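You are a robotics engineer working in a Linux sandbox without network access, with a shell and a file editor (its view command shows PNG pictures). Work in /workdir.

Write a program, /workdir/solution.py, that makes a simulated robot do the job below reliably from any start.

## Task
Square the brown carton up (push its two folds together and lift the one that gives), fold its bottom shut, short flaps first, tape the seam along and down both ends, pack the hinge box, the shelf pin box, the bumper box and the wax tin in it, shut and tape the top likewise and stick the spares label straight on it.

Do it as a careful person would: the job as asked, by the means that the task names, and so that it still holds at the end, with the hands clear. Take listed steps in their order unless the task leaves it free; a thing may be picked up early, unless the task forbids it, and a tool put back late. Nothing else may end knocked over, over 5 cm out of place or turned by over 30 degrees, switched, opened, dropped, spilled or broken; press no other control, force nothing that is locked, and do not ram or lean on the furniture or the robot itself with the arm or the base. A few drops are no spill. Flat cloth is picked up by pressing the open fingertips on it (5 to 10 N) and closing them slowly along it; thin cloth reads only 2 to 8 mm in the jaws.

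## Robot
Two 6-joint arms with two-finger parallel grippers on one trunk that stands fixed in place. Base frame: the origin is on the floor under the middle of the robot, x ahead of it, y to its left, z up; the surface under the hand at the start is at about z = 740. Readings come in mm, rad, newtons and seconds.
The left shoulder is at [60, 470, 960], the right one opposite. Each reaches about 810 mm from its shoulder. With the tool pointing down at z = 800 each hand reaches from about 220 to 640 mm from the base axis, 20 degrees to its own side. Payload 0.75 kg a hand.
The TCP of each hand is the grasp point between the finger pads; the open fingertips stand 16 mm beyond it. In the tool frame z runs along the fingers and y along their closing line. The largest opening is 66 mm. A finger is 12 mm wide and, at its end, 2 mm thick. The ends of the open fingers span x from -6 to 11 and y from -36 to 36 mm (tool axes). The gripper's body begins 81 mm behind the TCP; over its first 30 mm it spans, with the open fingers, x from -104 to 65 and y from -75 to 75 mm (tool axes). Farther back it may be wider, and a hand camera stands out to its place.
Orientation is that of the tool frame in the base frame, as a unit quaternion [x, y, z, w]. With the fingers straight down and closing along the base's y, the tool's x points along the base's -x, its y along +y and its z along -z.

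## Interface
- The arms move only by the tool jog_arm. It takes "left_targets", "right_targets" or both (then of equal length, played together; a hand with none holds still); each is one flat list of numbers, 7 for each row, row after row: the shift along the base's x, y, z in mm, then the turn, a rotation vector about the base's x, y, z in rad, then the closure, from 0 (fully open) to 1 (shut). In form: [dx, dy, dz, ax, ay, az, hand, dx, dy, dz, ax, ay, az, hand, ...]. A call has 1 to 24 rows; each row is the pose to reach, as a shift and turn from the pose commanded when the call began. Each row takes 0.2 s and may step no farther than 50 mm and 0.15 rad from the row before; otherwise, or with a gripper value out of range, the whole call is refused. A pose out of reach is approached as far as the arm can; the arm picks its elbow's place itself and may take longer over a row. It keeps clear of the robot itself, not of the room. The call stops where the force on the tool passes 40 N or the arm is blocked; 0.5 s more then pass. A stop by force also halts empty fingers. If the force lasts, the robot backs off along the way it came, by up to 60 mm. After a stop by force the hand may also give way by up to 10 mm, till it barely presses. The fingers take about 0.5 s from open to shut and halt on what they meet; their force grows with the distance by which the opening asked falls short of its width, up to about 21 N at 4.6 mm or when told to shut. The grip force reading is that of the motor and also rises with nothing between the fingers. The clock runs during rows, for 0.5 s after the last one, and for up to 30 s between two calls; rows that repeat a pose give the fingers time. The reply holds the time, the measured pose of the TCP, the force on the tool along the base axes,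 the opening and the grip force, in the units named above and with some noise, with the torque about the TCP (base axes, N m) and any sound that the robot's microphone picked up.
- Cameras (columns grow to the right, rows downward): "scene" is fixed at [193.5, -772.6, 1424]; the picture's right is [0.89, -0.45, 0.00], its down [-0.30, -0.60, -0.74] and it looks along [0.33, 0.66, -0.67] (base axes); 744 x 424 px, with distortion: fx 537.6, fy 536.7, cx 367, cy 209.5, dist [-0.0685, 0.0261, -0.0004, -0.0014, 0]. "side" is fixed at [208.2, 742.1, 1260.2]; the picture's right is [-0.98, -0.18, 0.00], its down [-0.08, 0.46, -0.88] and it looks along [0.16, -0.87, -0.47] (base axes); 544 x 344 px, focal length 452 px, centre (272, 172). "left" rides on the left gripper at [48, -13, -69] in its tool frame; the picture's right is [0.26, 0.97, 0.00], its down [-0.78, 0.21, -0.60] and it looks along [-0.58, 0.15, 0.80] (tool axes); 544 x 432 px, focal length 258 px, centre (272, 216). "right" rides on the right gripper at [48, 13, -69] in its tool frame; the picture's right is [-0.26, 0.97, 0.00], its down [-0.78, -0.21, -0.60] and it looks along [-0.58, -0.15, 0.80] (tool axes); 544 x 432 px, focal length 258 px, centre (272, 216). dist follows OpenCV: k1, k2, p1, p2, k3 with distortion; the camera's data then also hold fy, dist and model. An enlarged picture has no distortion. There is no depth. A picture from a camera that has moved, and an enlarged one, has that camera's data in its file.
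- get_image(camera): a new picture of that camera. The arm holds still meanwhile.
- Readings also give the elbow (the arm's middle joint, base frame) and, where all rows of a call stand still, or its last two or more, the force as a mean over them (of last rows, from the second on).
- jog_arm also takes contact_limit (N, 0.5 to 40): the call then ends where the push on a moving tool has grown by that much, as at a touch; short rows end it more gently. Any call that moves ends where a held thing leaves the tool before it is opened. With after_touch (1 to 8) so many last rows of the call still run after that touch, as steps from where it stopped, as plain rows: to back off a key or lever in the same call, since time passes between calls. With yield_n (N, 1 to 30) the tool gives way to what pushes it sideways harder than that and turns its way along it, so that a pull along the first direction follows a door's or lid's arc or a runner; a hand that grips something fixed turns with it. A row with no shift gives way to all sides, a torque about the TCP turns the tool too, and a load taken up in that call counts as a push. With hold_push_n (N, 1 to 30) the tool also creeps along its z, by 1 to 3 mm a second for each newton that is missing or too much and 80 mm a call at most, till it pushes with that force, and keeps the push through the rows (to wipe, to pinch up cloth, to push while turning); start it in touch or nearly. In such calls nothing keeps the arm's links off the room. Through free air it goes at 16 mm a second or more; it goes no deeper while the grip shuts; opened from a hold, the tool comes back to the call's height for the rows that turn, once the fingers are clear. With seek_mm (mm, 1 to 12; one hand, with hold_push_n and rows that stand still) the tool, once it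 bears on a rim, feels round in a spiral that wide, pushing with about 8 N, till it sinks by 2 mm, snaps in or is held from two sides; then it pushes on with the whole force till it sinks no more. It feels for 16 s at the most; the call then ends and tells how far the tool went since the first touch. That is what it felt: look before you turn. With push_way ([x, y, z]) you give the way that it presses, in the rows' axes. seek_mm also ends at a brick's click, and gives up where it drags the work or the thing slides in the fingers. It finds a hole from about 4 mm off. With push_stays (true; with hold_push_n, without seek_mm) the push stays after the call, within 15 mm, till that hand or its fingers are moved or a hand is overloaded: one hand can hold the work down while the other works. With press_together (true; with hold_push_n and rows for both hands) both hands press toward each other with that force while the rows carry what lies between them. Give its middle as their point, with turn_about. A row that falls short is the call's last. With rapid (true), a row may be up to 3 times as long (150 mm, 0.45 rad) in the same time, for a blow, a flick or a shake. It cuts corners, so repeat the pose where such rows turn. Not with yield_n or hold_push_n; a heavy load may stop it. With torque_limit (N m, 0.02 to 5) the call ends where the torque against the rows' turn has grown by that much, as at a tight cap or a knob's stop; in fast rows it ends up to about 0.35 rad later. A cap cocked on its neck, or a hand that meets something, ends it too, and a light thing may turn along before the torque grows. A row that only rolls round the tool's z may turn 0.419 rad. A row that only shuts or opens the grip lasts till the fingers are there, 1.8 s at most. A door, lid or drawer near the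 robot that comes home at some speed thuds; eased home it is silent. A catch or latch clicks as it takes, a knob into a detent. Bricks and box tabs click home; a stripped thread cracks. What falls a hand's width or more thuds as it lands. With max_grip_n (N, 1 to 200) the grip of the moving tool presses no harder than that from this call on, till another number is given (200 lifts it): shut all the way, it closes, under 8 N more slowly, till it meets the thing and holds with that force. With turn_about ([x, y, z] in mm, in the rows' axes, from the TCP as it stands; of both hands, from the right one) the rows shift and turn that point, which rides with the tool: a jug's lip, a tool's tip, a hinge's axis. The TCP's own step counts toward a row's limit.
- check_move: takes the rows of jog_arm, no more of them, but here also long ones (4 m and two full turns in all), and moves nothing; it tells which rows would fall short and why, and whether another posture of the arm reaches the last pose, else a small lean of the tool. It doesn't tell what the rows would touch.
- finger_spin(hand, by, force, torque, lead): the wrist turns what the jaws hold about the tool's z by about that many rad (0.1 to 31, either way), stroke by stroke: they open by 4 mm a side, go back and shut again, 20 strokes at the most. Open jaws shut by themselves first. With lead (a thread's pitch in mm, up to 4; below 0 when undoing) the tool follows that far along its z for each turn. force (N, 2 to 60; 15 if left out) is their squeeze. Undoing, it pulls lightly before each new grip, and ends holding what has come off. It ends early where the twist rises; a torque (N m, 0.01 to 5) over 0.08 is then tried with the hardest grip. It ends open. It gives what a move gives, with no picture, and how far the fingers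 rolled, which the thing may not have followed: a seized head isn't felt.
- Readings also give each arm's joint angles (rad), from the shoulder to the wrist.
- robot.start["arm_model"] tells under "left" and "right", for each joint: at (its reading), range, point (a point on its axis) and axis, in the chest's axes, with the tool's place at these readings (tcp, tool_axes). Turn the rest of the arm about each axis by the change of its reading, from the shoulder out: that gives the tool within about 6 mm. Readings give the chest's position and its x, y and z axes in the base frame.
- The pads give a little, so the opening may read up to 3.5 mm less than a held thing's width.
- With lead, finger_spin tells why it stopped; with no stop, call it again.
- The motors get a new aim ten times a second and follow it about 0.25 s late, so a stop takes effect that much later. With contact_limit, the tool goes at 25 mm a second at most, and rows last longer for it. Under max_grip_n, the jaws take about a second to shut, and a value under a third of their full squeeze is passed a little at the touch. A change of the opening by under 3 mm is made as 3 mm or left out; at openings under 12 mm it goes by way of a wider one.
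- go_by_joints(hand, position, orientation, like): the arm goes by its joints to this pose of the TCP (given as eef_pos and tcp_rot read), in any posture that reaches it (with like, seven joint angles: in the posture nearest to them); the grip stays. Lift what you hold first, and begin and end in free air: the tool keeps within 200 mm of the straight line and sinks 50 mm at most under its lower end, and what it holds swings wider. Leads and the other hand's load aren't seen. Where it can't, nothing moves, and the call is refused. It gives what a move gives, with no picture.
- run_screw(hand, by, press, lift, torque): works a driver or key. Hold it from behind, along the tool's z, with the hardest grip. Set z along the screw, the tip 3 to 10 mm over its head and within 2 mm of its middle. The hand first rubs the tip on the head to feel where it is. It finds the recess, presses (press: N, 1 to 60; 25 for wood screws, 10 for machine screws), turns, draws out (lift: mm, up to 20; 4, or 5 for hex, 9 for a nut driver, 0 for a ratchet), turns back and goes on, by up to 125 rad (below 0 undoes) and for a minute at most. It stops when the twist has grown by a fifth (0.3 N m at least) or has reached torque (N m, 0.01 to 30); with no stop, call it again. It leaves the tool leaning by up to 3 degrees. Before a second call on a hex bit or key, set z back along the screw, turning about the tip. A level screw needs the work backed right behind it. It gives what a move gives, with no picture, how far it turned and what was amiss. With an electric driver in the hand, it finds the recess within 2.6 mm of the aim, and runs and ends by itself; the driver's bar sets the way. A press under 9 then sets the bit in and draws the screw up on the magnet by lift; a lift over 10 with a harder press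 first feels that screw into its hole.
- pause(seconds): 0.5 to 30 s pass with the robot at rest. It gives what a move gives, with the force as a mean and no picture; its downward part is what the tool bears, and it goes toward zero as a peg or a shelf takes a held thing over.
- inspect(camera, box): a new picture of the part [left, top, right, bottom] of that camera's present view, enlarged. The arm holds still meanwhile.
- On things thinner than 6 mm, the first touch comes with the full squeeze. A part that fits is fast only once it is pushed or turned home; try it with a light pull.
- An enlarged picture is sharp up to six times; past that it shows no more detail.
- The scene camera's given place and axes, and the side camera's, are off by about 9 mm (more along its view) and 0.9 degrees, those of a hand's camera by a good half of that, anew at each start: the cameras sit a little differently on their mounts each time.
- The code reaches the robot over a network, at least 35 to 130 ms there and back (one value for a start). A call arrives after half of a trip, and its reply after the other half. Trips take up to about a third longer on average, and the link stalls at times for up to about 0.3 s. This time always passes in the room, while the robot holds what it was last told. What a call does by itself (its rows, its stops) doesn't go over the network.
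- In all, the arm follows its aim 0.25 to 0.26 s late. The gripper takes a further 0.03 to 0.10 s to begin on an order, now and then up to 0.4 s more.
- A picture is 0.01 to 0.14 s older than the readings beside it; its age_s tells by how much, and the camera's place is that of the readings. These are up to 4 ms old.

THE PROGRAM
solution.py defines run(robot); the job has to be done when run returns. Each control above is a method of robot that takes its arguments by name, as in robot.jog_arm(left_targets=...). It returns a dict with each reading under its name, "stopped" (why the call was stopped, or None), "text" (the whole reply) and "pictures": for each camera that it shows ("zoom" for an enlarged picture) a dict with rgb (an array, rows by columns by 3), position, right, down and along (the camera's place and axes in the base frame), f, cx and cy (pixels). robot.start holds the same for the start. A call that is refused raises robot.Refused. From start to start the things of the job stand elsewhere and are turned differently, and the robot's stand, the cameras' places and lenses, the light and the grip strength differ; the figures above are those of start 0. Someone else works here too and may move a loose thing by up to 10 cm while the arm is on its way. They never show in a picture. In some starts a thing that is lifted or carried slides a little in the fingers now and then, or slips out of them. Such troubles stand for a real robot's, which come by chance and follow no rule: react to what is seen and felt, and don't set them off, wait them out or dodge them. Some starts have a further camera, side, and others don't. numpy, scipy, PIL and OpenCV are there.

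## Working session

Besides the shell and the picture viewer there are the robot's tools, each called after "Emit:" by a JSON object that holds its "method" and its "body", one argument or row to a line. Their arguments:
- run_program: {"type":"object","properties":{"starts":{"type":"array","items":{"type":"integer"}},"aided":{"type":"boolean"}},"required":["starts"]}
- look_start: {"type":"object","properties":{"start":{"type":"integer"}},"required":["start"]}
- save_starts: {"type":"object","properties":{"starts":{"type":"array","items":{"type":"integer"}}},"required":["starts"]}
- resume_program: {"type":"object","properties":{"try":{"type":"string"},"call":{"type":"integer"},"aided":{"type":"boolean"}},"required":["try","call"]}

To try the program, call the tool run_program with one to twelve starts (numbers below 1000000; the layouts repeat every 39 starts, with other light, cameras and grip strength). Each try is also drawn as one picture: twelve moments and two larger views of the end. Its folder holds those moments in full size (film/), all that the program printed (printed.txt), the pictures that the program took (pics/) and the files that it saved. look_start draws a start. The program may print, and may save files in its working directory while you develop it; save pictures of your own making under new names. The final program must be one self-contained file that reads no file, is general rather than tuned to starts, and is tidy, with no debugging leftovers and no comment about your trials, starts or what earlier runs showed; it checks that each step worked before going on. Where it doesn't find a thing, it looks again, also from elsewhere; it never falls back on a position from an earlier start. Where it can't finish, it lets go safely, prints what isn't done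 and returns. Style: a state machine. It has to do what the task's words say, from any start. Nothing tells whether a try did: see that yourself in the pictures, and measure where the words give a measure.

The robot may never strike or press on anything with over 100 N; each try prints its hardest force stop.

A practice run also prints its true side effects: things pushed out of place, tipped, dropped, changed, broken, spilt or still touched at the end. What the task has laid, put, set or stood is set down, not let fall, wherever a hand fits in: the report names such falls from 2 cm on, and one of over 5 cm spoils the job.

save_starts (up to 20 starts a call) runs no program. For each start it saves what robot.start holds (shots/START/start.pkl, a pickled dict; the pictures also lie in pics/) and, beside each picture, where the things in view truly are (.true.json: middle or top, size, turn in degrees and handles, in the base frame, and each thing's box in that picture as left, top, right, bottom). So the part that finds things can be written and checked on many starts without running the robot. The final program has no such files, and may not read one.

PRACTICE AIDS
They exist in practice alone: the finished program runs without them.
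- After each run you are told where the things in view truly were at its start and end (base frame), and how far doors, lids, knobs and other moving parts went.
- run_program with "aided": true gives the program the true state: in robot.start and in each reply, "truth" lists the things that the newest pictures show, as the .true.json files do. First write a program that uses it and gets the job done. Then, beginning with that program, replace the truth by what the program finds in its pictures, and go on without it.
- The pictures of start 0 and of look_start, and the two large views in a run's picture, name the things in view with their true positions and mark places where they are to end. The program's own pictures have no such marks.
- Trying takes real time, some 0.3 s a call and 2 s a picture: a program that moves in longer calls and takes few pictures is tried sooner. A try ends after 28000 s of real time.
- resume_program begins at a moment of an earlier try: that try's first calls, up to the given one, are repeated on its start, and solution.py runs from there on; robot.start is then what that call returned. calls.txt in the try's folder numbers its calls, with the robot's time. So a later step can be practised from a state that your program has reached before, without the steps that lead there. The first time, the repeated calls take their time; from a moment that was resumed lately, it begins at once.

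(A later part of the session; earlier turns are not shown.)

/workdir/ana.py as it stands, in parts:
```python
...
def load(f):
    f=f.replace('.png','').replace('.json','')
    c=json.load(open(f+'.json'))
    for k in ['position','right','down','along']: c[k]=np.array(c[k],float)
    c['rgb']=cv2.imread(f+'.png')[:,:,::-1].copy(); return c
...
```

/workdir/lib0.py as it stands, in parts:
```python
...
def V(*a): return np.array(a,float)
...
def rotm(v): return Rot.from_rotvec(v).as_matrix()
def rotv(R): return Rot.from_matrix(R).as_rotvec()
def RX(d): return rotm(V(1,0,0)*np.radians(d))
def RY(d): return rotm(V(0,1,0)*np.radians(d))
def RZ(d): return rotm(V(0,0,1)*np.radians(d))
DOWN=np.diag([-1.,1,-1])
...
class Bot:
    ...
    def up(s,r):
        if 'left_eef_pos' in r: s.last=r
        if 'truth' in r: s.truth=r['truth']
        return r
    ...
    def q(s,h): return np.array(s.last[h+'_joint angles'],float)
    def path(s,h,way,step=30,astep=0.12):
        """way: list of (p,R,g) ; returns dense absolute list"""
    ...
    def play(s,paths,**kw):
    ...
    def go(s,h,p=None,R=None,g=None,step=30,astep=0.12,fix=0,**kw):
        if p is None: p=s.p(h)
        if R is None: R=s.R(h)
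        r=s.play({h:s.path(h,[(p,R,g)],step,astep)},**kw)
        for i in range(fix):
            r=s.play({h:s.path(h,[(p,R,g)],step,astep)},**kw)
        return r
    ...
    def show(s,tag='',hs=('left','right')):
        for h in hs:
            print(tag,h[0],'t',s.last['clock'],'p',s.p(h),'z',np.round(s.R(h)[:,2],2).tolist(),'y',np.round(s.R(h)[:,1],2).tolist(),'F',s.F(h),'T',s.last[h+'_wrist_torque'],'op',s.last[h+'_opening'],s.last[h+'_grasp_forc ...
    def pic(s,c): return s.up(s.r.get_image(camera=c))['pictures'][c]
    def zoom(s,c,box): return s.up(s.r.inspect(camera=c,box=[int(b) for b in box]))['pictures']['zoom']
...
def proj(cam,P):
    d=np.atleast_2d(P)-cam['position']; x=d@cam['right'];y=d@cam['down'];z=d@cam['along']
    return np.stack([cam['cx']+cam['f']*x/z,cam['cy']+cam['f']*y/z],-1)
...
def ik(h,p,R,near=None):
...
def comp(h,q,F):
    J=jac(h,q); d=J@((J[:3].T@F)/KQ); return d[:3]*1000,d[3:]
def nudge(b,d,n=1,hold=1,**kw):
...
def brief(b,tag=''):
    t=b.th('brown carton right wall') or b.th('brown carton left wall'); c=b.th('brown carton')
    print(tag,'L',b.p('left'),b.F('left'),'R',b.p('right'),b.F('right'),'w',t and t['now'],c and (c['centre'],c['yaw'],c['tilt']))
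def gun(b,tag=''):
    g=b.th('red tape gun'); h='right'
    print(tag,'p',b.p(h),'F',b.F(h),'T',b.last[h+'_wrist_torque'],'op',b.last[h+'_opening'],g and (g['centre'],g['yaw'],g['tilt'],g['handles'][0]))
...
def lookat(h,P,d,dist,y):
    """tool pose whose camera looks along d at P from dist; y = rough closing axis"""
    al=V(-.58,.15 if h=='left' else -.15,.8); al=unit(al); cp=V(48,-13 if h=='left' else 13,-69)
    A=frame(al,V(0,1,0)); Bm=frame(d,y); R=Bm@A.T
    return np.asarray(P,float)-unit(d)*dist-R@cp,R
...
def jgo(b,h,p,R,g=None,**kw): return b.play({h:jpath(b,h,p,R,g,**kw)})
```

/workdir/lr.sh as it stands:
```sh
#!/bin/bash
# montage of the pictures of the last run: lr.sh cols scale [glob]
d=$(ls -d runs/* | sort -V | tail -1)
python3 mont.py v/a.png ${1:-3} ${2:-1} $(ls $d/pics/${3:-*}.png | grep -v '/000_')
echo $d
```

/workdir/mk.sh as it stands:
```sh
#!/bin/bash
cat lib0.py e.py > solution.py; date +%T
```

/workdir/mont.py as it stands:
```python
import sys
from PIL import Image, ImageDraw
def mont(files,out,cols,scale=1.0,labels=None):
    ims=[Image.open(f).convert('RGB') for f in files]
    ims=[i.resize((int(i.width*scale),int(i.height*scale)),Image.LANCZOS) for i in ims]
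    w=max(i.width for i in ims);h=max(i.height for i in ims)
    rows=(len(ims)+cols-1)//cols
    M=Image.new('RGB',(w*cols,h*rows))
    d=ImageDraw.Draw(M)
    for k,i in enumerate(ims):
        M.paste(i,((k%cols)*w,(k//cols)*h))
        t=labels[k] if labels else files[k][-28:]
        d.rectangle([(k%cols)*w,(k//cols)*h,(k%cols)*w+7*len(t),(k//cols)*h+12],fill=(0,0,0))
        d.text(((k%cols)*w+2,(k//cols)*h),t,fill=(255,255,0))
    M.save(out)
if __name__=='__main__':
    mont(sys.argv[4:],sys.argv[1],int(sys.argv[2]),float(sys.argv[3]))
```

Emit:
{"method": "resume_program", "body": {
  "try": "022_start0",
  "call": 14,
  "aided": true
}}

```text
start 0: the program ran to its end; ended at 37 s after 15 calls; force stops 0; side effects: spares gun is still touched; picture: runs/024_start0/film.png
truly, at the start (base frame, mm): brown carton middle [460.0, -98.0, 742.0], turned -90.0 degrees; hinge box middle [367.0, 90.0, 760.0], turned -70.0 degrees; brown carton inside top [415.0, -98.0, 828.0], turned -90.0 degrees; shelf pin box middle [328.0, 222.0, 755.0], turned 138.0 degrees; bumper box middle [453.0, 215.0, 752.0], turned 140.0 degrees; wax tin middle [465.0, 92.0, 757.0], turned -99.0 degrees; spares label middle [605.0, 142.0, 815.0], turned -90.0 degrees; brown carton back bottom flap middle [366.0, -268.0, 752.0], turned to 0.0 degrees (shut 90.0, open 0.0); brown carton front bottom flap middle [366.0, -98.0, 742.0], turned to 0.0 degrees (shut 90.0, open 0.0); brown carton back wall middle [460.0, -268.0, 752.0], turned to 178.0 degrees (shut 90.0, open 0.0); brown carton left bottom flap middle [370.0, -63.0, 749.0], turned to 0.0 degrees (shut 90.0, open 0.0); brown carton right bottom flap middle [370.0, -303.0, 745.0], turned to -0.0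 degrees (shut 90.0, open 0.0); brown carton left wall middle [460.0, -63.0, 749.0], turned to 2.0 degrees (shut 90.0, open 0.0); brown carton right wall middle [460.0, -303.0, 745.0], turned to 2.0 degrees (shut 90.0, open 0.0); brown carton back top flap middle [554.0, -268.0, 752.0], turned to 0.0 degrees (shut 90.0, open 0.0); brown carton front top flap middle [554.0, -98.0, 742.0], turned to 0.0 degrees (shut 90.0, open 0.0)
truly, at the end (base frame, mm): brown carton middle [460.0, -98.0, 746.0], turned -90.0 degrees; hinge box middle [367.0, 90.0, 760.0], turned -70.0 degrees; brown carton inside top [415.0, -101.0, 833.0], turned -90.0 degrees; shelf pin box middle [328.0, 222.0, 755.0], turned 138.0 degrees; bumper box middle [453.0, 215.0, 752.0], turned 140.0 degrees; wax tin middle [465.0, 92.0, 757.0], turned -99.0 degrees; spares label middle [605.0, 142.0, 815.0], turned -90.0 degrees; red tape gun middle [468.0, -186.0, 905.0], turned -48.0 degrees; brown carton back wall middle [460.0, -268.0, 750.0], turned to 178.0 degrees (shut 90.0, open 0.0); brown carton back bottom flap middle [366.0, -268.0, 750.0], turned to 0.0 degrees (shut 90.0, open 0.0); brown carton right wall middle [460.0, -303.0, 742.0], turned to 2.0 degrees (shut 90.0, open 0.0); brown carton back top flap middle [554.0, -268.0, 750.0], turned to 0.0 degrees (shut 90.0, open 0.0); brown carton left wall middle [460.0, -63.0, 754.0], turned to 2.0 degrees (shut 90.0, open 0.0); brown carton front bottom flap middle [366.0, -98.0, 746.0], turned to 0.0 degrees (shut 90.0, open 0.0); brown carton right bottom flap middle [370.0, -303.0, 742.0], turned to 0.0 degrees (shut 90.0, open 0.0); brown carton left bottom flap middle [370.0, -63.0, 754.0], turned to 0.0 degrees (shut 90.0,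 open 0.0)
truly, parts that move: brown carton back bottom flap turns from 90 (shut) to 0 (open) degrees: 0 at the start, 0 to 0 on the way, 0 at the end; brown carton front bottom flap turns from 90 (shut) to 0 (open) degrees: 0 at the start, 0 to 0 on the way, 0 at the end; brown carton back wall turns from 90 (shut) to 0 (open) degrees: 178 at the start, 178 to 178 on the way, 178 at the end; brown carton left bottom flap turns from 90 (shut) to 0 (open) degrees: 0 at the start, 0 to 0 on the way, 0 at the end; brown carton right bottom flap turns from 90 (shut) to 0 (open) degrees: -0 at the start, -0 to -0 on the way, 0 at the end; brown carton left wall turns from 90 (shut) to 0 (open) degrees: 2 at the start, 2 to 2 on the way, 2 at the end; brown carton right wall turns from 90 (shut) to 0 (open) degrees: 2 at the start, 2 to 2 on the way, 2 at the end; brown carton back top flap turns from 90 (shut) to 0 (open) degrees: 0 at the start, 0 to 0 on the way, 0 at the end
q [0.68, -0.02, 0.0, 1.63, 0.0, 1.56, 0.68]
 r t 25.2 p [ 449.   -79.9 1078. ] z [0.89, -0.02, -0.46] y [-0.01, 1.0, -0.05] F [-3.9 -7.7 -5.4] T [0.01, 0.24, 0.06] op 21.9 21.0 q [1.08, 0.32, 0.0, 1.43, -1.13, 1.07, 1.47]
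j p [ 449.3  -80.1 1039.7] F [-0.7  1.6 -1.9] T [-0.12, 0.2, -0.02] op 21.9 ([466.0, -47.0, 938.0], -14.0, 88, [463.0, -63.0, 1032.0])
clock: 30.2
left_eef_pos: [330.9, 250.9, 1048.9]
left_tcp_rot: [0.0, 1.0, 0.01, -0.011]
left_wrist_force: [-1.1, 0.6, -0.9]
left_wrist_torque: [-0.09, -0.04, -0.02]
left_opening: 65.9
left_grasp_force: 0.1
left_joint angles: [0.681, -0.017, 0.0, 1.628, -0.002, 1.559, 0.681]
left_elbow: [101.8, 436.1
touch p [ 451.4  -80.1 1006.9] F [1.3 1.2 0.1] T [-0.06, -0.17, 0.04] op 21.9 ([468.0, -47.0, 904.0], -25.0, 87, [465.0, -62.0, 998.0])
pull p [ 451.3 -111.6 1008.4] F [3.4 7.1 1.1] T [-0.15, -0.08, -0.02] op 21.9 ([467.0, -78.0, 905.0], -32.0, 88, [465.0, -93.0, 999.0])
pull p [ 451.4 -148.3 1009. ] F [2.3 5.9 1.5] T [-0.29, 0.14, -0.09] op 21.9 ([468.0, -115.0, 906.0], -37.0, 88, [465.0, -130.0, 1000.0])
pull p [ 451.  -182.7 1009.6] F [2.8 5.6 2.1] T [-0.24, 0.12, -0.05] op 21.9 ([467.0, -150.0, 906.0], -41.0, 88, [465.0, -164.0, 1000.0])
pull p [ 451.9 -219.  1009.2] F [3.1 5.5 0. ] T [-0.23, -0.02, -0.07] op 21.9 ([468.0, -186.0, 905.0], -48.0, 89, [467.0, -201.0, 999.0])
clock: 36.4
left_eef_pos: [330.8, 250.8, 1048.9]
left_tcp_rot: [0.0, 1.0, 0.01, -0.011]
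left_wrist_force: [-0.5, 0.8, -0.5]
left_wrist_torque: [-0.07, -0.01, -0.08]
left_opening: 65.9
left_grasp_force: 0.0
left_joint angles: [0.682, -0.017, 0.0, 1.628, -0.002, 1.559, 0.681]
left_elbow: [101.8, 436.1, 1261.0]
right_eef_pos: [451.9, -219.0, 1009.2]
right_tcp_rot: [-0.004, 0.854, -0.001, 0.521]
right_wrist_force: [3.1, 5.5, 0.0]
right_wrist_torque: [-0.23, -0.02, -0.07]
right_opening: 21.9
right_grasp_force: 21.4
right_joint angles: [0.862, 0.047, 0.0, 2.073, -1.442, 0.747, 1.876]
right_elbow: [107.8, -414.0, 1257.1]
right joints allow a turn about the tool's z of: [1.047, -4.887]
chest position: [0.1, -0.1, 960.0]
chest axes: [[1.0, 0.0, 0.0], [0.0, 1.0, 0.0], [0.0, 0.0, 1.0]]
['brown carton', 'hinge box', 'brown carton inside', 'shelf pin box', 'bumper box', 'wax tin', 'spares label', 'red tape gun', 'brown carton back wall', 'brown carton back bottom flap', 'brown carton right wall', 'brown carton back top flap', 'brown carton left wall', 'brown carton front bottom flap', 'brown carton right bottom flap', 'brown carton left bottom flap']
```

```bash
cd /workdir && ./lr.sh 3 0.9; tail -3 runs/024_start0/calls.txt
```

```text
runs/024_start0
27 36.5 s get_image
28 36.6 s get_image
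29 36.6 s inspect
```

View /workdir/v/a.png

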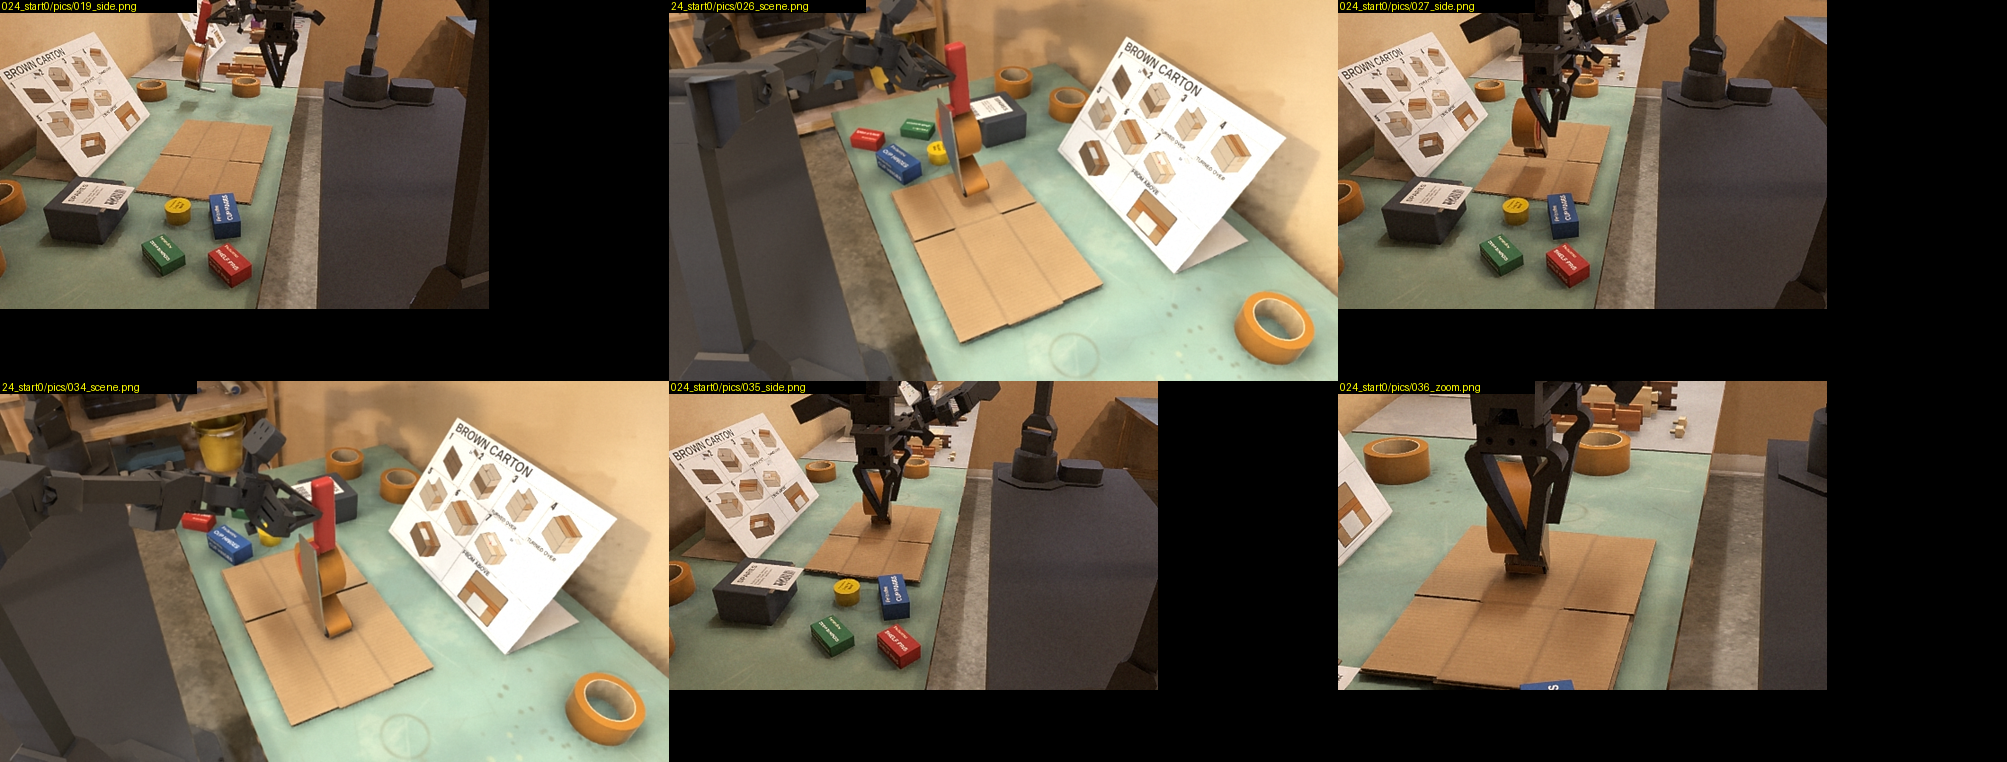

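```bash
cd /workdir && cat > e.py <<'EOF'
def run(robot):
    b=Bot(robot,{'left':0,'right':1})
    p,R=lookat('left',V(468,-160,770),V(.45,-.75,-.45),260,V(-1,-.5,0)); print(p,R,ik('left',p,R))
    jgo(b,'left',p,R); c=b.pic('left'); u=proj(c,V(468,-160,770))[0]; print(u)
    box=[u[0]-70,u[1]-56,u[0]+70,u[1]+56]
    b.zoom('left',box)
    for i in range(3):
        r=nudge(b,{'right':(V(0,0,-5),V(0,0,0))},2,2); gun(b,'press')
        r=nudge(b,{'right':(V(0,-20,0),V(0,0,0))},4,2); gun(b,'pull')
        b.zoom('left',box)
    b.pic('scene')
EOF
./mk.sh
```

```text
06:29:44
```

Emit:
{"method": "resume_program", "body": {
  "try": "024_start0",
  "call": 27,
  "aided": true
}}

```text
start 0: the program ran to its end; ended at 54 s after 14 calls; force stops 0; side effects: spares gun is still touched; spares hinges is still touched; picture: runs/025_start0/film.png
truly, at the start (base frame, mm): brown carton middle [460.0, -98.0, 742.0], turned -90.0 degrees; hinge box middle [367.0, 90.0, 760.0], turned -70.0 degrees; brown carton inside top [415.0, -98.0, 828.0], turned -90.0 degrees; shelf pin box middle [328.0, 222.0, 755.0], turned 138.0 degrees; bumper box middle [453.0, 215.0, 752.0], turned 140.0 degrees; wax tin middle [465.0, 92.0, 757.0], turned -99.0 degrees; spares label middle [605.0, 142.0, 815.0], turned -90.0 degrees; brown carton back bottom flap middle [366.0, -268.0, 752.0], turned to 0.0 degrees (shut 90.0, open 0.0); brown carton front bottom flap middle [366.0, -98.0, 742.0], turned to 0.0 degrees (shut 90.0, open 0.0); brown carton back wall middle [460.0, -268.0, 752.0], turned to 178.0 degrees (shut 90.0, open 0.0); brown carton left bottom flap middle [370.0, -63.0, 749.0], turned to 0.0 degrees (shut 90.0, open 0.0); brown carton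 right bottom flap middle [370.0, -303.0, 745.0], turned to -0.0 degrees (shut 90.0, open 0.0); brown carton left wall middle [460.0, -63.0, 749.0], turned to 2.0 degrees (shut 90.0, open 0.0); brown carton right wall middle [460.0, -303.0, 745.0], turned to 2.0 degrees (shut 90.0, open 0.0); brown carton back top flap middle [554.0, -268.0, 752.0], turned to 0.0 degrees (shut 90.0, open 0.0); brown carton front top flap middle [554.0, -98.0, 742.0], turned to 0.0 degrees (shut 90.0, open 0.0)
truly, at the end (base frame, mm): brown carton middle [460.0, -98.0, 746.0], turned -90.0 degrees; hinge box middle [370.0, 83.0, 766.0], turned -77.0 degrees; brown carton inside top [415.0, -101.0, 833.0], turned -90.0 degrees; shelf pin box middle [328.0, 222.0, 755.0], turned 138.0 degrees; bumper box middle [453.0, 215.0, 752.0], turned 140.0 degrees; wax tin middle [465.0, 92.0, 757.0], turned -99.0 degrees; spares label middle [605.0, 142.0, 815.0], turned -90.0 degrees; red tape gun middle [469.0, -246.0, 902.0], turned -56.0 degrees; brown carton left bottom flap middle [370.0, -63.0, 754.0], turned to 0.0 degrees (shut 90.0, open 0.0); brown carton left wall middle [460.0, -63.0, 754.0], turned to 2.0 degrees (shut 90.0, open 0.0); brown carton front bottom flap middle [366.0, -98.0, 746.0], turned to -0.0 degrees (shut 90.0, open 0.0); brown carton left top flap middle [550.0, -63.0, 754.0], turned to 0.0 degrees (shut 90.0, open 0.0); brown carton front top flap middle [554.0, -98.0, 746.0], turned to -0.0 degrees (shut 90.0, open 0.0); brown carton back wall middle [460.0, -268.0, 750.0], turned to 178.0 degrees (shut 90.0, open 0.0); brown carton right wall middle [460.0, -303.0, 742.0], turned to 2.0 degrees (shut 90.0, open 0.0); brown carton back bottom flap middle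 [366.0, -268.0, 750.0], turned to 0.0 degrees (shut 90.0, open 0.0)
truly, parts that move: brown carton back bottom flap turns from 90 (shut) to 0 (open) degrees: 0 at the start, 0 to 0 on the way, 0 at the end; brown carton front bottom flap turns from 90 (shut) to 0 (open) degrees: 0 at the start, 0 to 0 on the way, -0 at the end; brown carton back wall turns from 90 (shut) to 0 (open) degrees: 178 at the start, 178 to 178 on the way, 178 at the end; brown carton left bottom flap turns from 90 (shut) to 0 (open) degrees: 0 at the start, 0 to 0 on the way, 0 at the end; brown carton right bottom flap turns from 90 (shut) to 0 (open) degrees: -0 at the start, -0 to -0 on the way, 0 at the end; brown carton left wall turns from 90 (shut) to 0 (open) degrees: 2 at the start, 2 to 2 on the way, 2 at the end; brown carton right wall turns from 90 (shut) to 0 (open) degrees: 2 at the start, 2 to 2 on the way, 2 at the end; brown carton back top flap turns from 90 (shut) to 0 (open) degrees: 0 at the start, 0 to 0 on the way, 0 at the end
[388.1 -27.4 851.5] [[-0.2 -0.8  0.6]
 [ 0.1 -0.6 -0.8]
 [ 1.  -0.1  0.2]] [ 1.   0.9  1.8  0.1 -1.3  3. ]
[293.8 298.4]
press p [ 452.  -220.6 1009.2] F [1.1 2.4 2.2] T [-0.34, 0.14, -0.03] op 21.9 ([467.0, -188.0, 905.0], -48.0, 89, [466.0, -202.0, 999.0])
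pull p [ 452.1 -238.1 1008.4] F [3.3 4.7 1.4] T [-0.3, -0.1, -0.06] op 21.7 ([468.0, -206.0, 904.0], -52.0, 89, [467.0, -220.0, 998.0])
press p [ 452.6 -238.4 1008.5] F [1.3 1.9 3.8] T [-0.36, 0.05, -0.07] op 21.9 ([468.0, -206.0, 904.0], -54.0, 89, [467.0, -220.0, 998.0])
pull p [ 453.8 -257.2 1007.9] F [2.4 3.4 4.9] T [-0.41, -0.11, -0.06] op 21.9 ([469.0, -225.0, 903.0], -56.0, 89, [468.0, -239.0, 997.0])
press p [ 453.2 -257.7 1008. ] F [2.2 4.4 7.6] T [-0.39, 0.02, 0.04] op 21.9 ([469.0, -225.0, 903.0], -53.0, 89, [468.0, -239.0, 997.0])
pull p [ 453.2 -277.8 1007.3] F [1.6 4.3 5.9] T [-0.42, -0.18, -0.02] op 21.9 ([469.0, -246.0, 902.0], -56.0, 89, [468.0, -259.0, 996.0])
```

```bash
cd /workdir && ./lr.sh 3 0.8; tail -3 runs/025_start0/calls.txt
```

```text
runs/025_start0
39 53.5 s jog_arm
40 53.6 s inspect
41 53.7 s get_image
```

View /workdir/v/a.png

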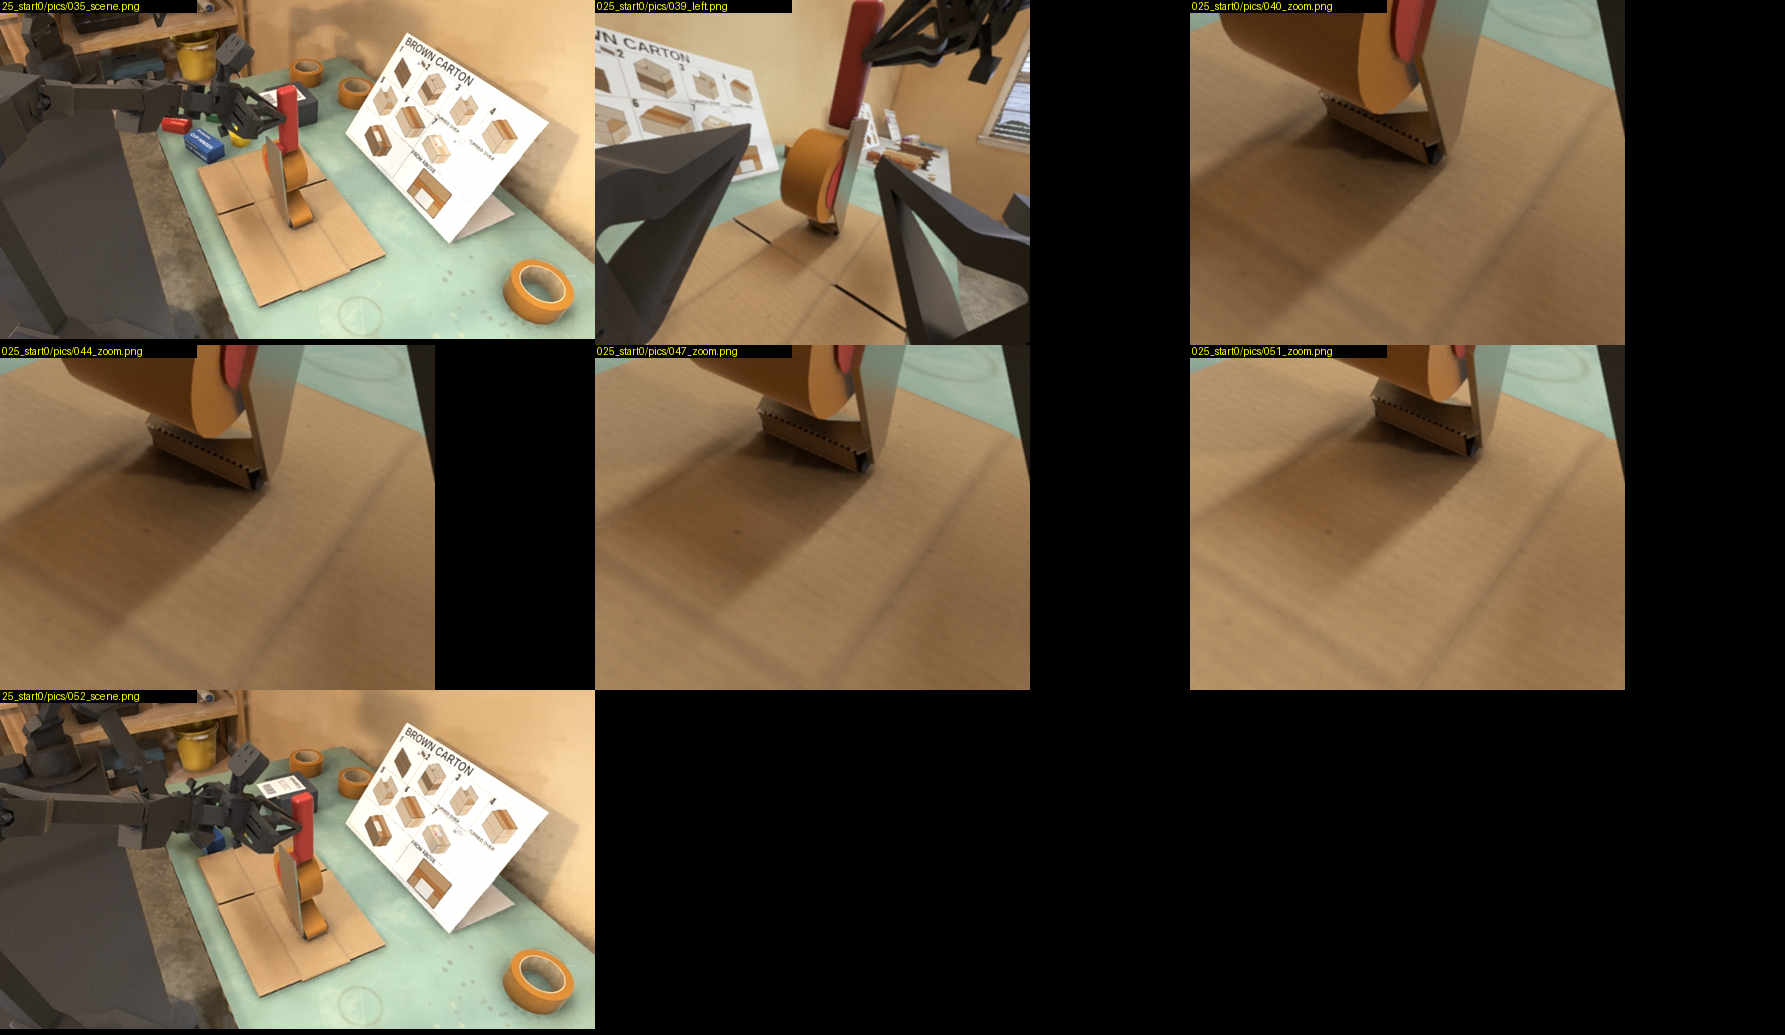

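```bash
cd /workdir && cat > e.py <<'EOF'
def run(robot):
    b=Bot(robot,{'left':0,'right':1})
    p,R=lookat('left',V(468,-120,770),V(.45,-.7,-.6),300,V(-1,-.5,0))
    jgo(b,'left',p,R); 
    def look():
        c=b.pic('left'); u=proj(c,V(468,-140,770))[0]
        b.zoom('left',[u[0]-90,u[1]-80,u[0]+90,u[1]+64])
    off=V(16,33,-241)
    for lean in (25,45,65):
        b.go('right',b.p('right')+V(0,0,25))
        Rl=RX(lean); R=Rl@RY(-62)@DOWN
        ro=V(468,-90,790)
        b.go('right',ro-Rl@off,R,step=20,astep=.08,fix=1); gun(b,lean); b.show('',['right'])
        r=b.up(robot.jog_arm(right_targets=sum([[0,0,-4*i,0,0,0,1] for i in range(1,13)],[]),contact_limit=8)); gun(b,'touch'); print(r['stopped'])
        for i in range(2):
            r=nudge(b,{'right':(V(0,-35,-3),V(0,0,0))},4,1); gun(b,'pull')
        look()
    b.pic('scene')
EOF
./mk.sh
```

```text
06:32:06
```

Emit:
{"method": "resume_program", "body": {
  "try": "024_start0",
  "call": 27,
  "aided": true
}}

```text
start 0: the program ran to its end; ended at 64 s after 27 calls; force stops 0; side effects: spares gun is still touched; picture: runs/026_start0/film.png
truly, at the start (base frame, mm): brown carton middle [460.0, -98.0, 742.0], turned -90.0 degrees; hinge box middle [367.0, 90.0, 760.0], turned -70.0 degrees; brown carton inside top [415.0, -98.0, 828.0], turned -90.0 degrees; shelf pin box middle [328.0, 222.0, 755.0], turned 138.0 degrees; bumper box middle [453.0, 215.0, 752.0], turned 140.0 degrees; wax tin middle [465.0, 92.0, 757.0], turned -99.0 degrees; spares label middle [605.0, 142.0, 815.0], turned -90.0 degrees; brown carton back bottom flap middle [366.0, -268.0, 752.0], turned to 0.0 degrees (shut 90.0, open 0.0); brown carton front bottom flap middle [366.0, -98.0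, 742.0], turned to 0.0 degrees (shut 90.0, open 0.0); brown carton back wall middle [460.0, -268.0, 752.0], turned to 178.0 degrees (shut 90.0, open 0.0); brown carton left bottom flap middle [370.0, -63.0, 749.0], turned to 0.0 degrees (shut 90.0, open 0.0); brown carton right bottom flap middle [370.0, -303.0, 745.0], turned to -0.0 degrees (shut 90.0, open 0.0); brown carton left wall middle [460.0, -63.0, 749.0], turned to 2.0 degrees (shut 90.0, open 0.0); brown carton right wall middle [460.0, -303.0, 745.0], turned to 2.0 degrees (shut 90.0, open 0.0); brown carton back top flap middle [554.0, -268.0, 752.0], turned to 0.0 degrees (shut 90.0, open 0.0); brown carton front top flap middle [554.0, -98.0, 742.0], turned to 0.0 degrees (shut 90.0, open 0.0)
truly, at the end (base frame, mm): brown carton middle [460.0, -98.0, 742.0], turned -90.0 degrees; hinge box middle [367.0, 90.0, 760.0], turned -70.0 degrees; brown carton inside top [415.0, -98.0, 828.0], turned -90.0 degrees; shelf pin box middle [328.0, 222.0, 755.0], turned 138.0 degrees; bumper box middle [453.0, 215.0, 752.0], turned 140.0 degrees; wax tin middle [465.0, 92.0, 757.0], turned -99.0 degrees; spares label middle [605.0, 142.0, 815.0], turned -90.0 degrees; red tape gun middle [456.0, -231.0, 914.0], turned 97.0 degrees; brown carton left bottom flap middle [370.0, -63.0, 749.0], turned to 0.0 degrees (shut 90.0, open 0.0); brown carton front bottom flap middle [366.0, -98.0, 742.0], turned to 0.0 degrees (shut 90.0, open 0.0); brown carton left wall middle [460.0, -63.0, 749.0], turned to 2.0 degrees (shut 90.0, open 0.0); brown carton back wall middle [460.0, -268.0, 752.0], turned to 178.0 degrees (shut 90.0, open 0.0); brown carton left top flap middle [550.0, -63.0, 749.0], turned to 0.0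 degrees (shut 90.0, open 0.0); brown carton right wall middle [460.0, -303.0, 745.0], turned to 2.0 degrees (shut 90.0, open 0.0); brown carton back bottom flap middle [366.0, -268.0, 752.0], turned to 0.0 degrees (shut 90.0, open 0.0); brown carton right bottom flap middle [370.0, -303.0, 745.0], turned to 0.0 degrees (shut 90.0, open 0.0)
truly, parts that move: brown carton back bottom flap turns from 90 (shut) to 0 (open) degrees: 0 at the start, 0 to 0 on the way, 0 at the end; brown carton front bottom flap turns from 90 (shut) to 0 (open) degrees: 0 at the start, 0 to 0 on the way, 0 at the end; brown carton back wall turns from 90 (shut) to 0 (open) degrees: 178 at the start, 178 to 178 on the way, 178 at the end; brown carton left bottom flap turns from 90 (shut) to 0 (open) degrees: 0 at the start, 0 to 0 on the way, 0 at the end; brown carton right bottom flap turns from 90 (shut) to 0 (open) degrees: -0 at the start, -0 to -0 on the way, 0 at the end; brown carton left wall turns from 90 (shut) to 0 (open) degrees: 2 at the start, 2 to 2 on the way, 2 at the end; brown carton right wall turns from 90 (shut) to 0 (open) degrees: 2 at the start, 2 to 2 on the way, 2 at the end; brown carton back top flap turns from 90 (shut) to 0 (open) degrees: 0 at the start, 0 to 0 on the way, 0 at the end
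25 p [ 453.7 -221.7 1004.7] F [3.2 4.3 1.3] T [0.2, -0.13, -0.13] op 21.9 ([462.0, -142.0, 914.0], 92.0, 89, [465.0, -197.0, 992.0])
 r t 47.4 p [ 453.7 -221.7 1004.7] z [0.89, 0.2, -0.41] y [0.0, 0.9, 0.44] F [3.2 4.3 1.3] T [0.2, -0.13, -0.13] op 21.9 21.5 q [0.77, -0.01, 0.0, 2.2, -1.82, 0.51, 2.61]
touch p [ 454.7 -222.2 1002. ] F [-0.1  0.  -0.6] T [0.24, -0.25, -0.12] op 21.9 ([464.0, -140.0, 914.0], 91.0, 89, [466.0, -197.0, 990.0])
stopped in row 5 (right hand): the force on the tool changed by as much as was asked; the commanded pose now lies on the row's line, as far along as the tool got
pull p [ 453.  -252.7 1003.4] F [2.7 5.4 0.5] T [0.31, -0.1, -0.12] op 21.9 ([462.0, -170.0, 915.0], 92.0, 89, [464.0, -228.0, 990.0])
pull p [ 455.3 -287.2 1003.6] F [3.3 3.5 2.5] T [0.46, -0.01, -0.08] op 21.9 ([464.0, -204.0, 914.0], 92.0, 89, [466.0, -263.0, 989.0])
45 p [ 451.  -286.8 1003.1] F [-0.6 -1.4 -0.7] T [-0.36, 0.13, 0.07] op 21.9 ([457.0, -201.0, 915.0], 95.0, 91, [462.0, -262.0, 988.0])
 r t 54.7 p [ 451.  -286.8 1003.1] z [0.89, 0.24, -0.39] y [0.0, 0.85, 0.53] F [-0.6 -1.4 -0.7] T [-0.36, 0.13, 0.07] op 21.9 20.4 q [0.56, -0.14, 0.0, 2.38, -2.29, 0.37, 3.05]
touch p [ 452.3 -288.3 1001. ] F [-2.  -1.3  1.1] T [-0.13, 0.02, 0.03] op 21.9 ([460.0, -203.0, 913.0], 93.0, 90, [463.0, -264.0, 986.0])
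None
pull p [ 452.6 -290.3 1000.3] F [ 3.6  4.2 -3.4] T [0.23, -0.19, -0.01] op 21.9 ([460.0, -204.0, 913.0], 94.0, 91, [464.0, -266.0, 985.0])
pull p [ 452.9 -299.5 1001.1] F [ 3.8  3.4 -1.3] T [0.27, -0.22, -0.06] op 21.9 ([461.0, -214.0, 913.0], 93.0, 91, [464.0, -275.0, 986.0])
65 p [ 450.5 -302.7 1012.9] F [ 1.1 -0.9 -1.8] T [-0.33, 0.19, 0.1] op 21.9 ([458.0, -215.0, 926.0], 95.0, 91, [462.0, -278.0, 997.0])
 r t 60.5 p [ 450.5 -302.7 1012.9] z [0.89, 0.24, -0.39] y [0.03, 0.83, 0.56] F [ 1.1 -0.9 -1.8] T [-0.33, 0.19, 0.1] op 21.9 20.7 q [0.52, -0.19, 0.0, 2.38, -2.27, 0.31, 3.05]
touch p [ 450.7 -303.7 1005.1] F [ 0.7 -1.3 -2.1] T [-0.35, 0.15, 0.12] op 21.9 ([458.0, -217.0, 918.0], 95.0, 92, [462.0, -280.0, 990.0])
None
pull p [ 450.6 -309.4 1000.8] F [ 3.1  1.4 -4.4] T [-0.04, -0.02, 0.01] op 21.9 ([457.0, -224.0, 913.0], 96.0, 93, [462.0, -286.0, 985.0])
pull p [ 450.1 -316.  1001.7] F [ 5.7  3.5 -4.9] T [-0.22, -0.09, -0.1] op 21.9 ([456.0, -231.0, 914.0], 97.0, 93, [461.0, -293.0, 986.0])
```

```bash
cd /workdir && ./lr.sh 3 0.8 '*zoom'; tail -3 runs/026_start0/calls.txt
```

```text
runs/026_start0
52 63.6 s get_image
53 63.7 s inspect
54 63.7 s get_image
```

View /workdir/v/a.png

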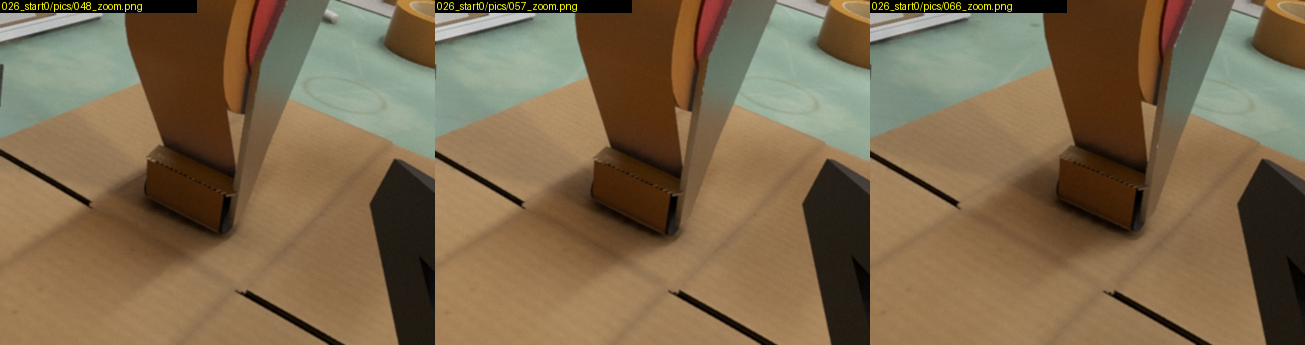

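```bash
cd /workdir && cat > lay.py <<'EOF'
import json,glob,numpy as np,cv2,pickle
def things(s):
    T={}
    for f in glob.glob(f'shots/{s}/pics/*.true.json'):
        for t in json.load(open(f))['things']:
            T.setdefault((t['name'],tuple(t.get('centre',[0]))),t)
    return list(T.values())
if __name__=='__main__':
    S=.2; W,H=270,150
    M=np.full((H*7,W*6,3),255,np.uint8)
    for s in range(39):
        im=np.full((H,W,3),255,np.uint8)
        def px(x,y): return (int((520-y)*S),int((880-x)*S))
        def rect(c,l,w,yaw,col):
            a=np.radians(yaw);u=np.array([np.cos(a),np.sin(a)]);v=np.array([-u[1],u[0]])
            cv2.polylines(im,[np.array([px(*(np.array(c[:2])+i*l/2*u+j*w/2*v)) for i,j in((1,1),(1,-1),(-1,-1),(-1,1))])],True,col,1)
        cv2.line(im,px(130,0),px(880,0),(220,220,220)); cv2.line(im,px(400,520),px(400,-830),(220,220,220))
        for y in (470,-470): cv2.circle(im,px(60,y),int(600*S),(255,220,200))
        for t in things(s):
            n=t['name']
            if n=='brown carton':
                a=np.radians(t['yaw']); rect(np.array(t['centre'][:2])+85*np.array([np.cos(a),np.sin(a)]),410,274,t['yaw'],(30,100,160))
            elif 'size' in t and 'centre' in t and not n.startswith('brown'):
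                col={'hinge box':(255,0,0),'shelf pin box':(0,0,255),'bumper box':(0,160,0),'wax tin':(0,200,220),'red tape gun':(160,0,160),'spares label':(0,0,0)}.get(n,(150,150,150))
                rect(t['centre'],*t['size'][:2],t['yaw'],col)
        cv2.putText(im,str(s),(3,12),0,.45,(0,0,0)); cv2.rectangle(im,(0,0),(W-1,H-1),(0,0,0))
        M[s//6*H:s//6*H+H,s%6*W:s%6*W+W]=im
    cv2.imwrite('v/a.png',M)
EOF
python3 lay.py
```

```text
(no output)
```

View /workdir/v/a.png

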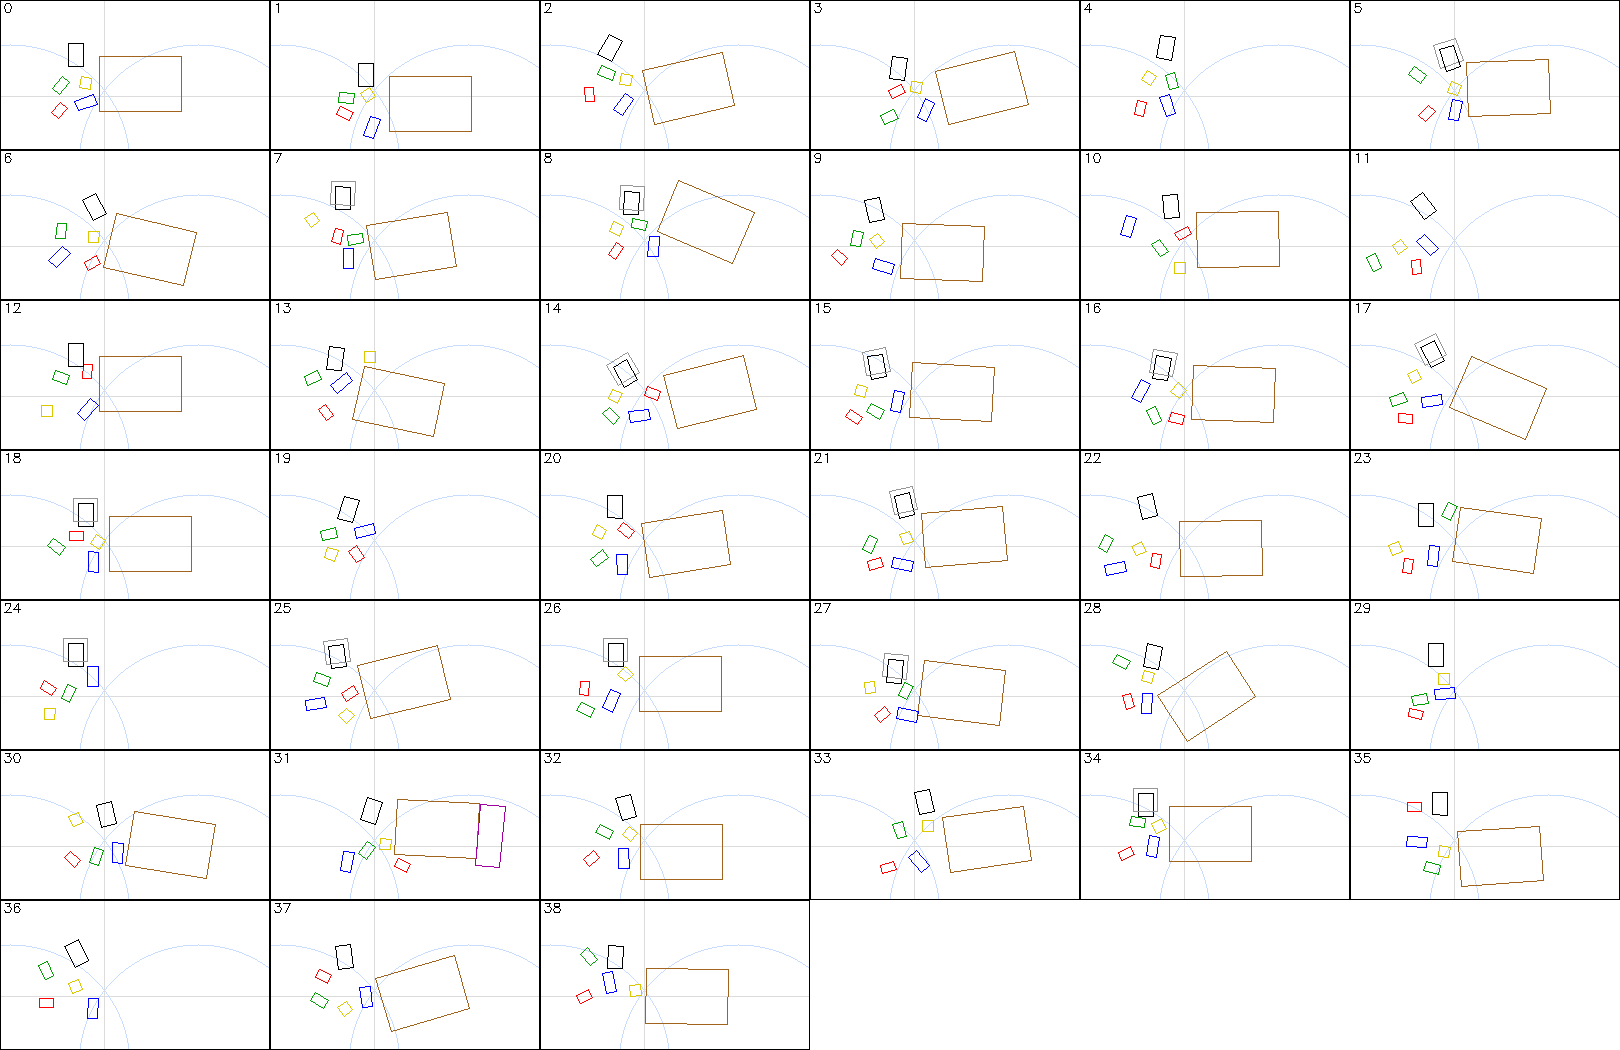

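```bash
cd /workdir && cat >> lib0.py <<'EOF'
L,Rt='left','right'
def rel(b,paths,ref,**kw):
    """play absolute paths as steps from the poses in ref"""
    n=max(len(p) for p in paths.values())
    paths={h:p+[p[-1]]*(n-len(p)) for h,p in paths.items()}; ref=dict(ref)
    for i in range(0,n,24):
        a={}
        for h,P in paths.items():
            rows=[]
            for p,R,g in P[i:i+24]: rows+=[*(p-ref[h][0]),*rotv(R@ref[h][1].T),g]
            a[h+'_targets']=[float(x) for x in rows]; ref[h]=P[i:i+24][-1][:2]; b.g[h]=P[i:i+24][-1][2]
        r=b.up(b.r.jog_arm(**a,**kw))
        if r['stopped']: print('STOP',r['stopped'][:90]); break
    return r
def dense(way,g,step=30,astep=.12):
    out=[]
    for (p0,R0),(p,R) in zip(way,way[1:]):
        w=rotv(R@R0.T); n=max(1,int(np.ceil(max(np.linalg.norm(p-p0)/step,np.linalg.norm(w)/astep))))
        out+=[(p0+(p-p0)*i/n,rotm(w*i/n)@R0,g) for i in range(1,n+1)]
    return out
def both(b,T,g=None,fix=0,step=30,**kw):
    for i in range(fix+1):
        n=max(len(b.path(h,[(p,R,None)],step)) for h,(p,R) in T.items()); P={}
        for h,(p,R) in T.items():
            p0,R0=b.p(h),b.R(h); w=rotv(R@R0.T)
            P[h]=[(p0+(p-p0)*k/n,rotm(w*k/n)@R0,b.g[h] if g is None else g) for k in range(1,n+1)]
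        r=b.play(P,**kw)
    return r
def touch(b,h,d,dist,lim=5,step=4):
    n=int(np.ceil(dist/step)); r=b.up(b.r.jog_arm(**{h+'_targets':[float(x) for i in range(1,n+1) for x in (*(np.asarray(d)*step*i),0,0,0,b.g[h])]},contact_limit=lim))
    return r['stopped']
def wall(b):
    t=b.th('brown carton right wall') or b.th('brown carton left wall'); return t and t['now']
EOF
cat > e.py <<'EOF'
def run(robot):
    b=Bot(robot)
    c=b.th('brown carton'); Y=RZ(c['yaw']+90); O=V(*c['centre'][:2],740)
    W=lambda *p:O+Y@V(*p)
    R={L:Y@RX(-30)@RZ(90)@DOWN,Rt:Y@RX(30)@RZ(-90)@DOWN}
    T={L:W(0,130,2)-R[L]@V(7,0,16),Rt:W(0,-300,2)-R[Rt]@V(7,0,16)}
    both(b,{h:(T[h]+V(0,0,100),R[h]) for h in R},.2)
    both(b,{h:(T[h]+V(0,0,16),R[h]) for h in R},fix=1)
    P={}
    for h in R: touch(b,h,V(0,0,-1),40); P[h]=V(*T[h][:2],b.p(h)[2]+1)
    P[L]+=Y@V(0,-8,0)
    def step(dF,dR=V(0,0,0),dFl=None):
        d={}
        for h,s in ((L,-1),(Rt,1)):
            e=P[h]-b.p(h)
            if h==Rt: e=Y@(Y.T@e*V(1,0,1))+dR; P[h]=P[h]+dR
            dp,dw=comp(h,b.q(h),Y@(V(0,s*dF,0) if (h==Rt or dFl is None) else dFl))
            if h==L and dFl is not None: e[2]=0
            d[h]=(dp+0.8*e,dw+0.8*rotv(R[h]@b.R(h).T))
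        r=nudge(b,d,2,2); brief(b)
    step(0,Y@V(0,14,0)); step(5); step(0,V(0,0,18),V(0,0,-10))
    F=5
    while wall(b)<4 and F<24: step(3,dFl=V(0,-2,0)); F+=3
    print('F',F)
    # arc
    p0=b.p(Rt); k0=V(7+.16*10,0,6); C0=p0+R[Rt]@k0
    th0=np.radians(7); B=C0+Y@V(0,172*np.cos(th0),-172*np.sin(th0))
    def pose(th):
        t=np.radians(th); s=np.interp(th,[25,80],[10,20]); tilt=np.interp(th,[25,85,135],[30,-20,-28])
        Rr=Y@RX(tilt)@RZ(-90)@DOWN; Fd=np.interp(th,[7,20,35],[F,10,4])
        p=B+Y@V(0,-172*np.cos(t),172*np.sin(t))-Rr@V(7+.16*s,0,16-s)
        dp,dw=comp(Rt,ik(Rt,p,Rr,b.q(Rt)),Y@V(0,Fd,0))
        return p+dp,rotm(dw)@Rr
    prev=7; pl=(b.p(L),b.R(L))
    for th in (15,25,35,45,55,65,75,85,95,105,115,125,135,140):
        a,e=pose(prev),pose(th); d={Rt:(e[0]-a[0],rotv(e[1]@a[1].T))}
        if th==25: d[L]=comp(L,b.q(L),Y@V(0,8,4))
        if th==85: d[L]=(Y@V(0,50,30),V(0,0,0))
        if th==95: d[L]=(Y@V(0,60,90),V(0,0,0))
        r=nudge(b,d,2,0); brief(b,th); prev=th
    b.pic('scene')
    for i in range(4): nudge(b,{Rt:(Y@V(0,-40,25),V(0,0,0))},3,0); brief(b,'rel')
EOF
./mk.sh
```

```text
06:37:03
```

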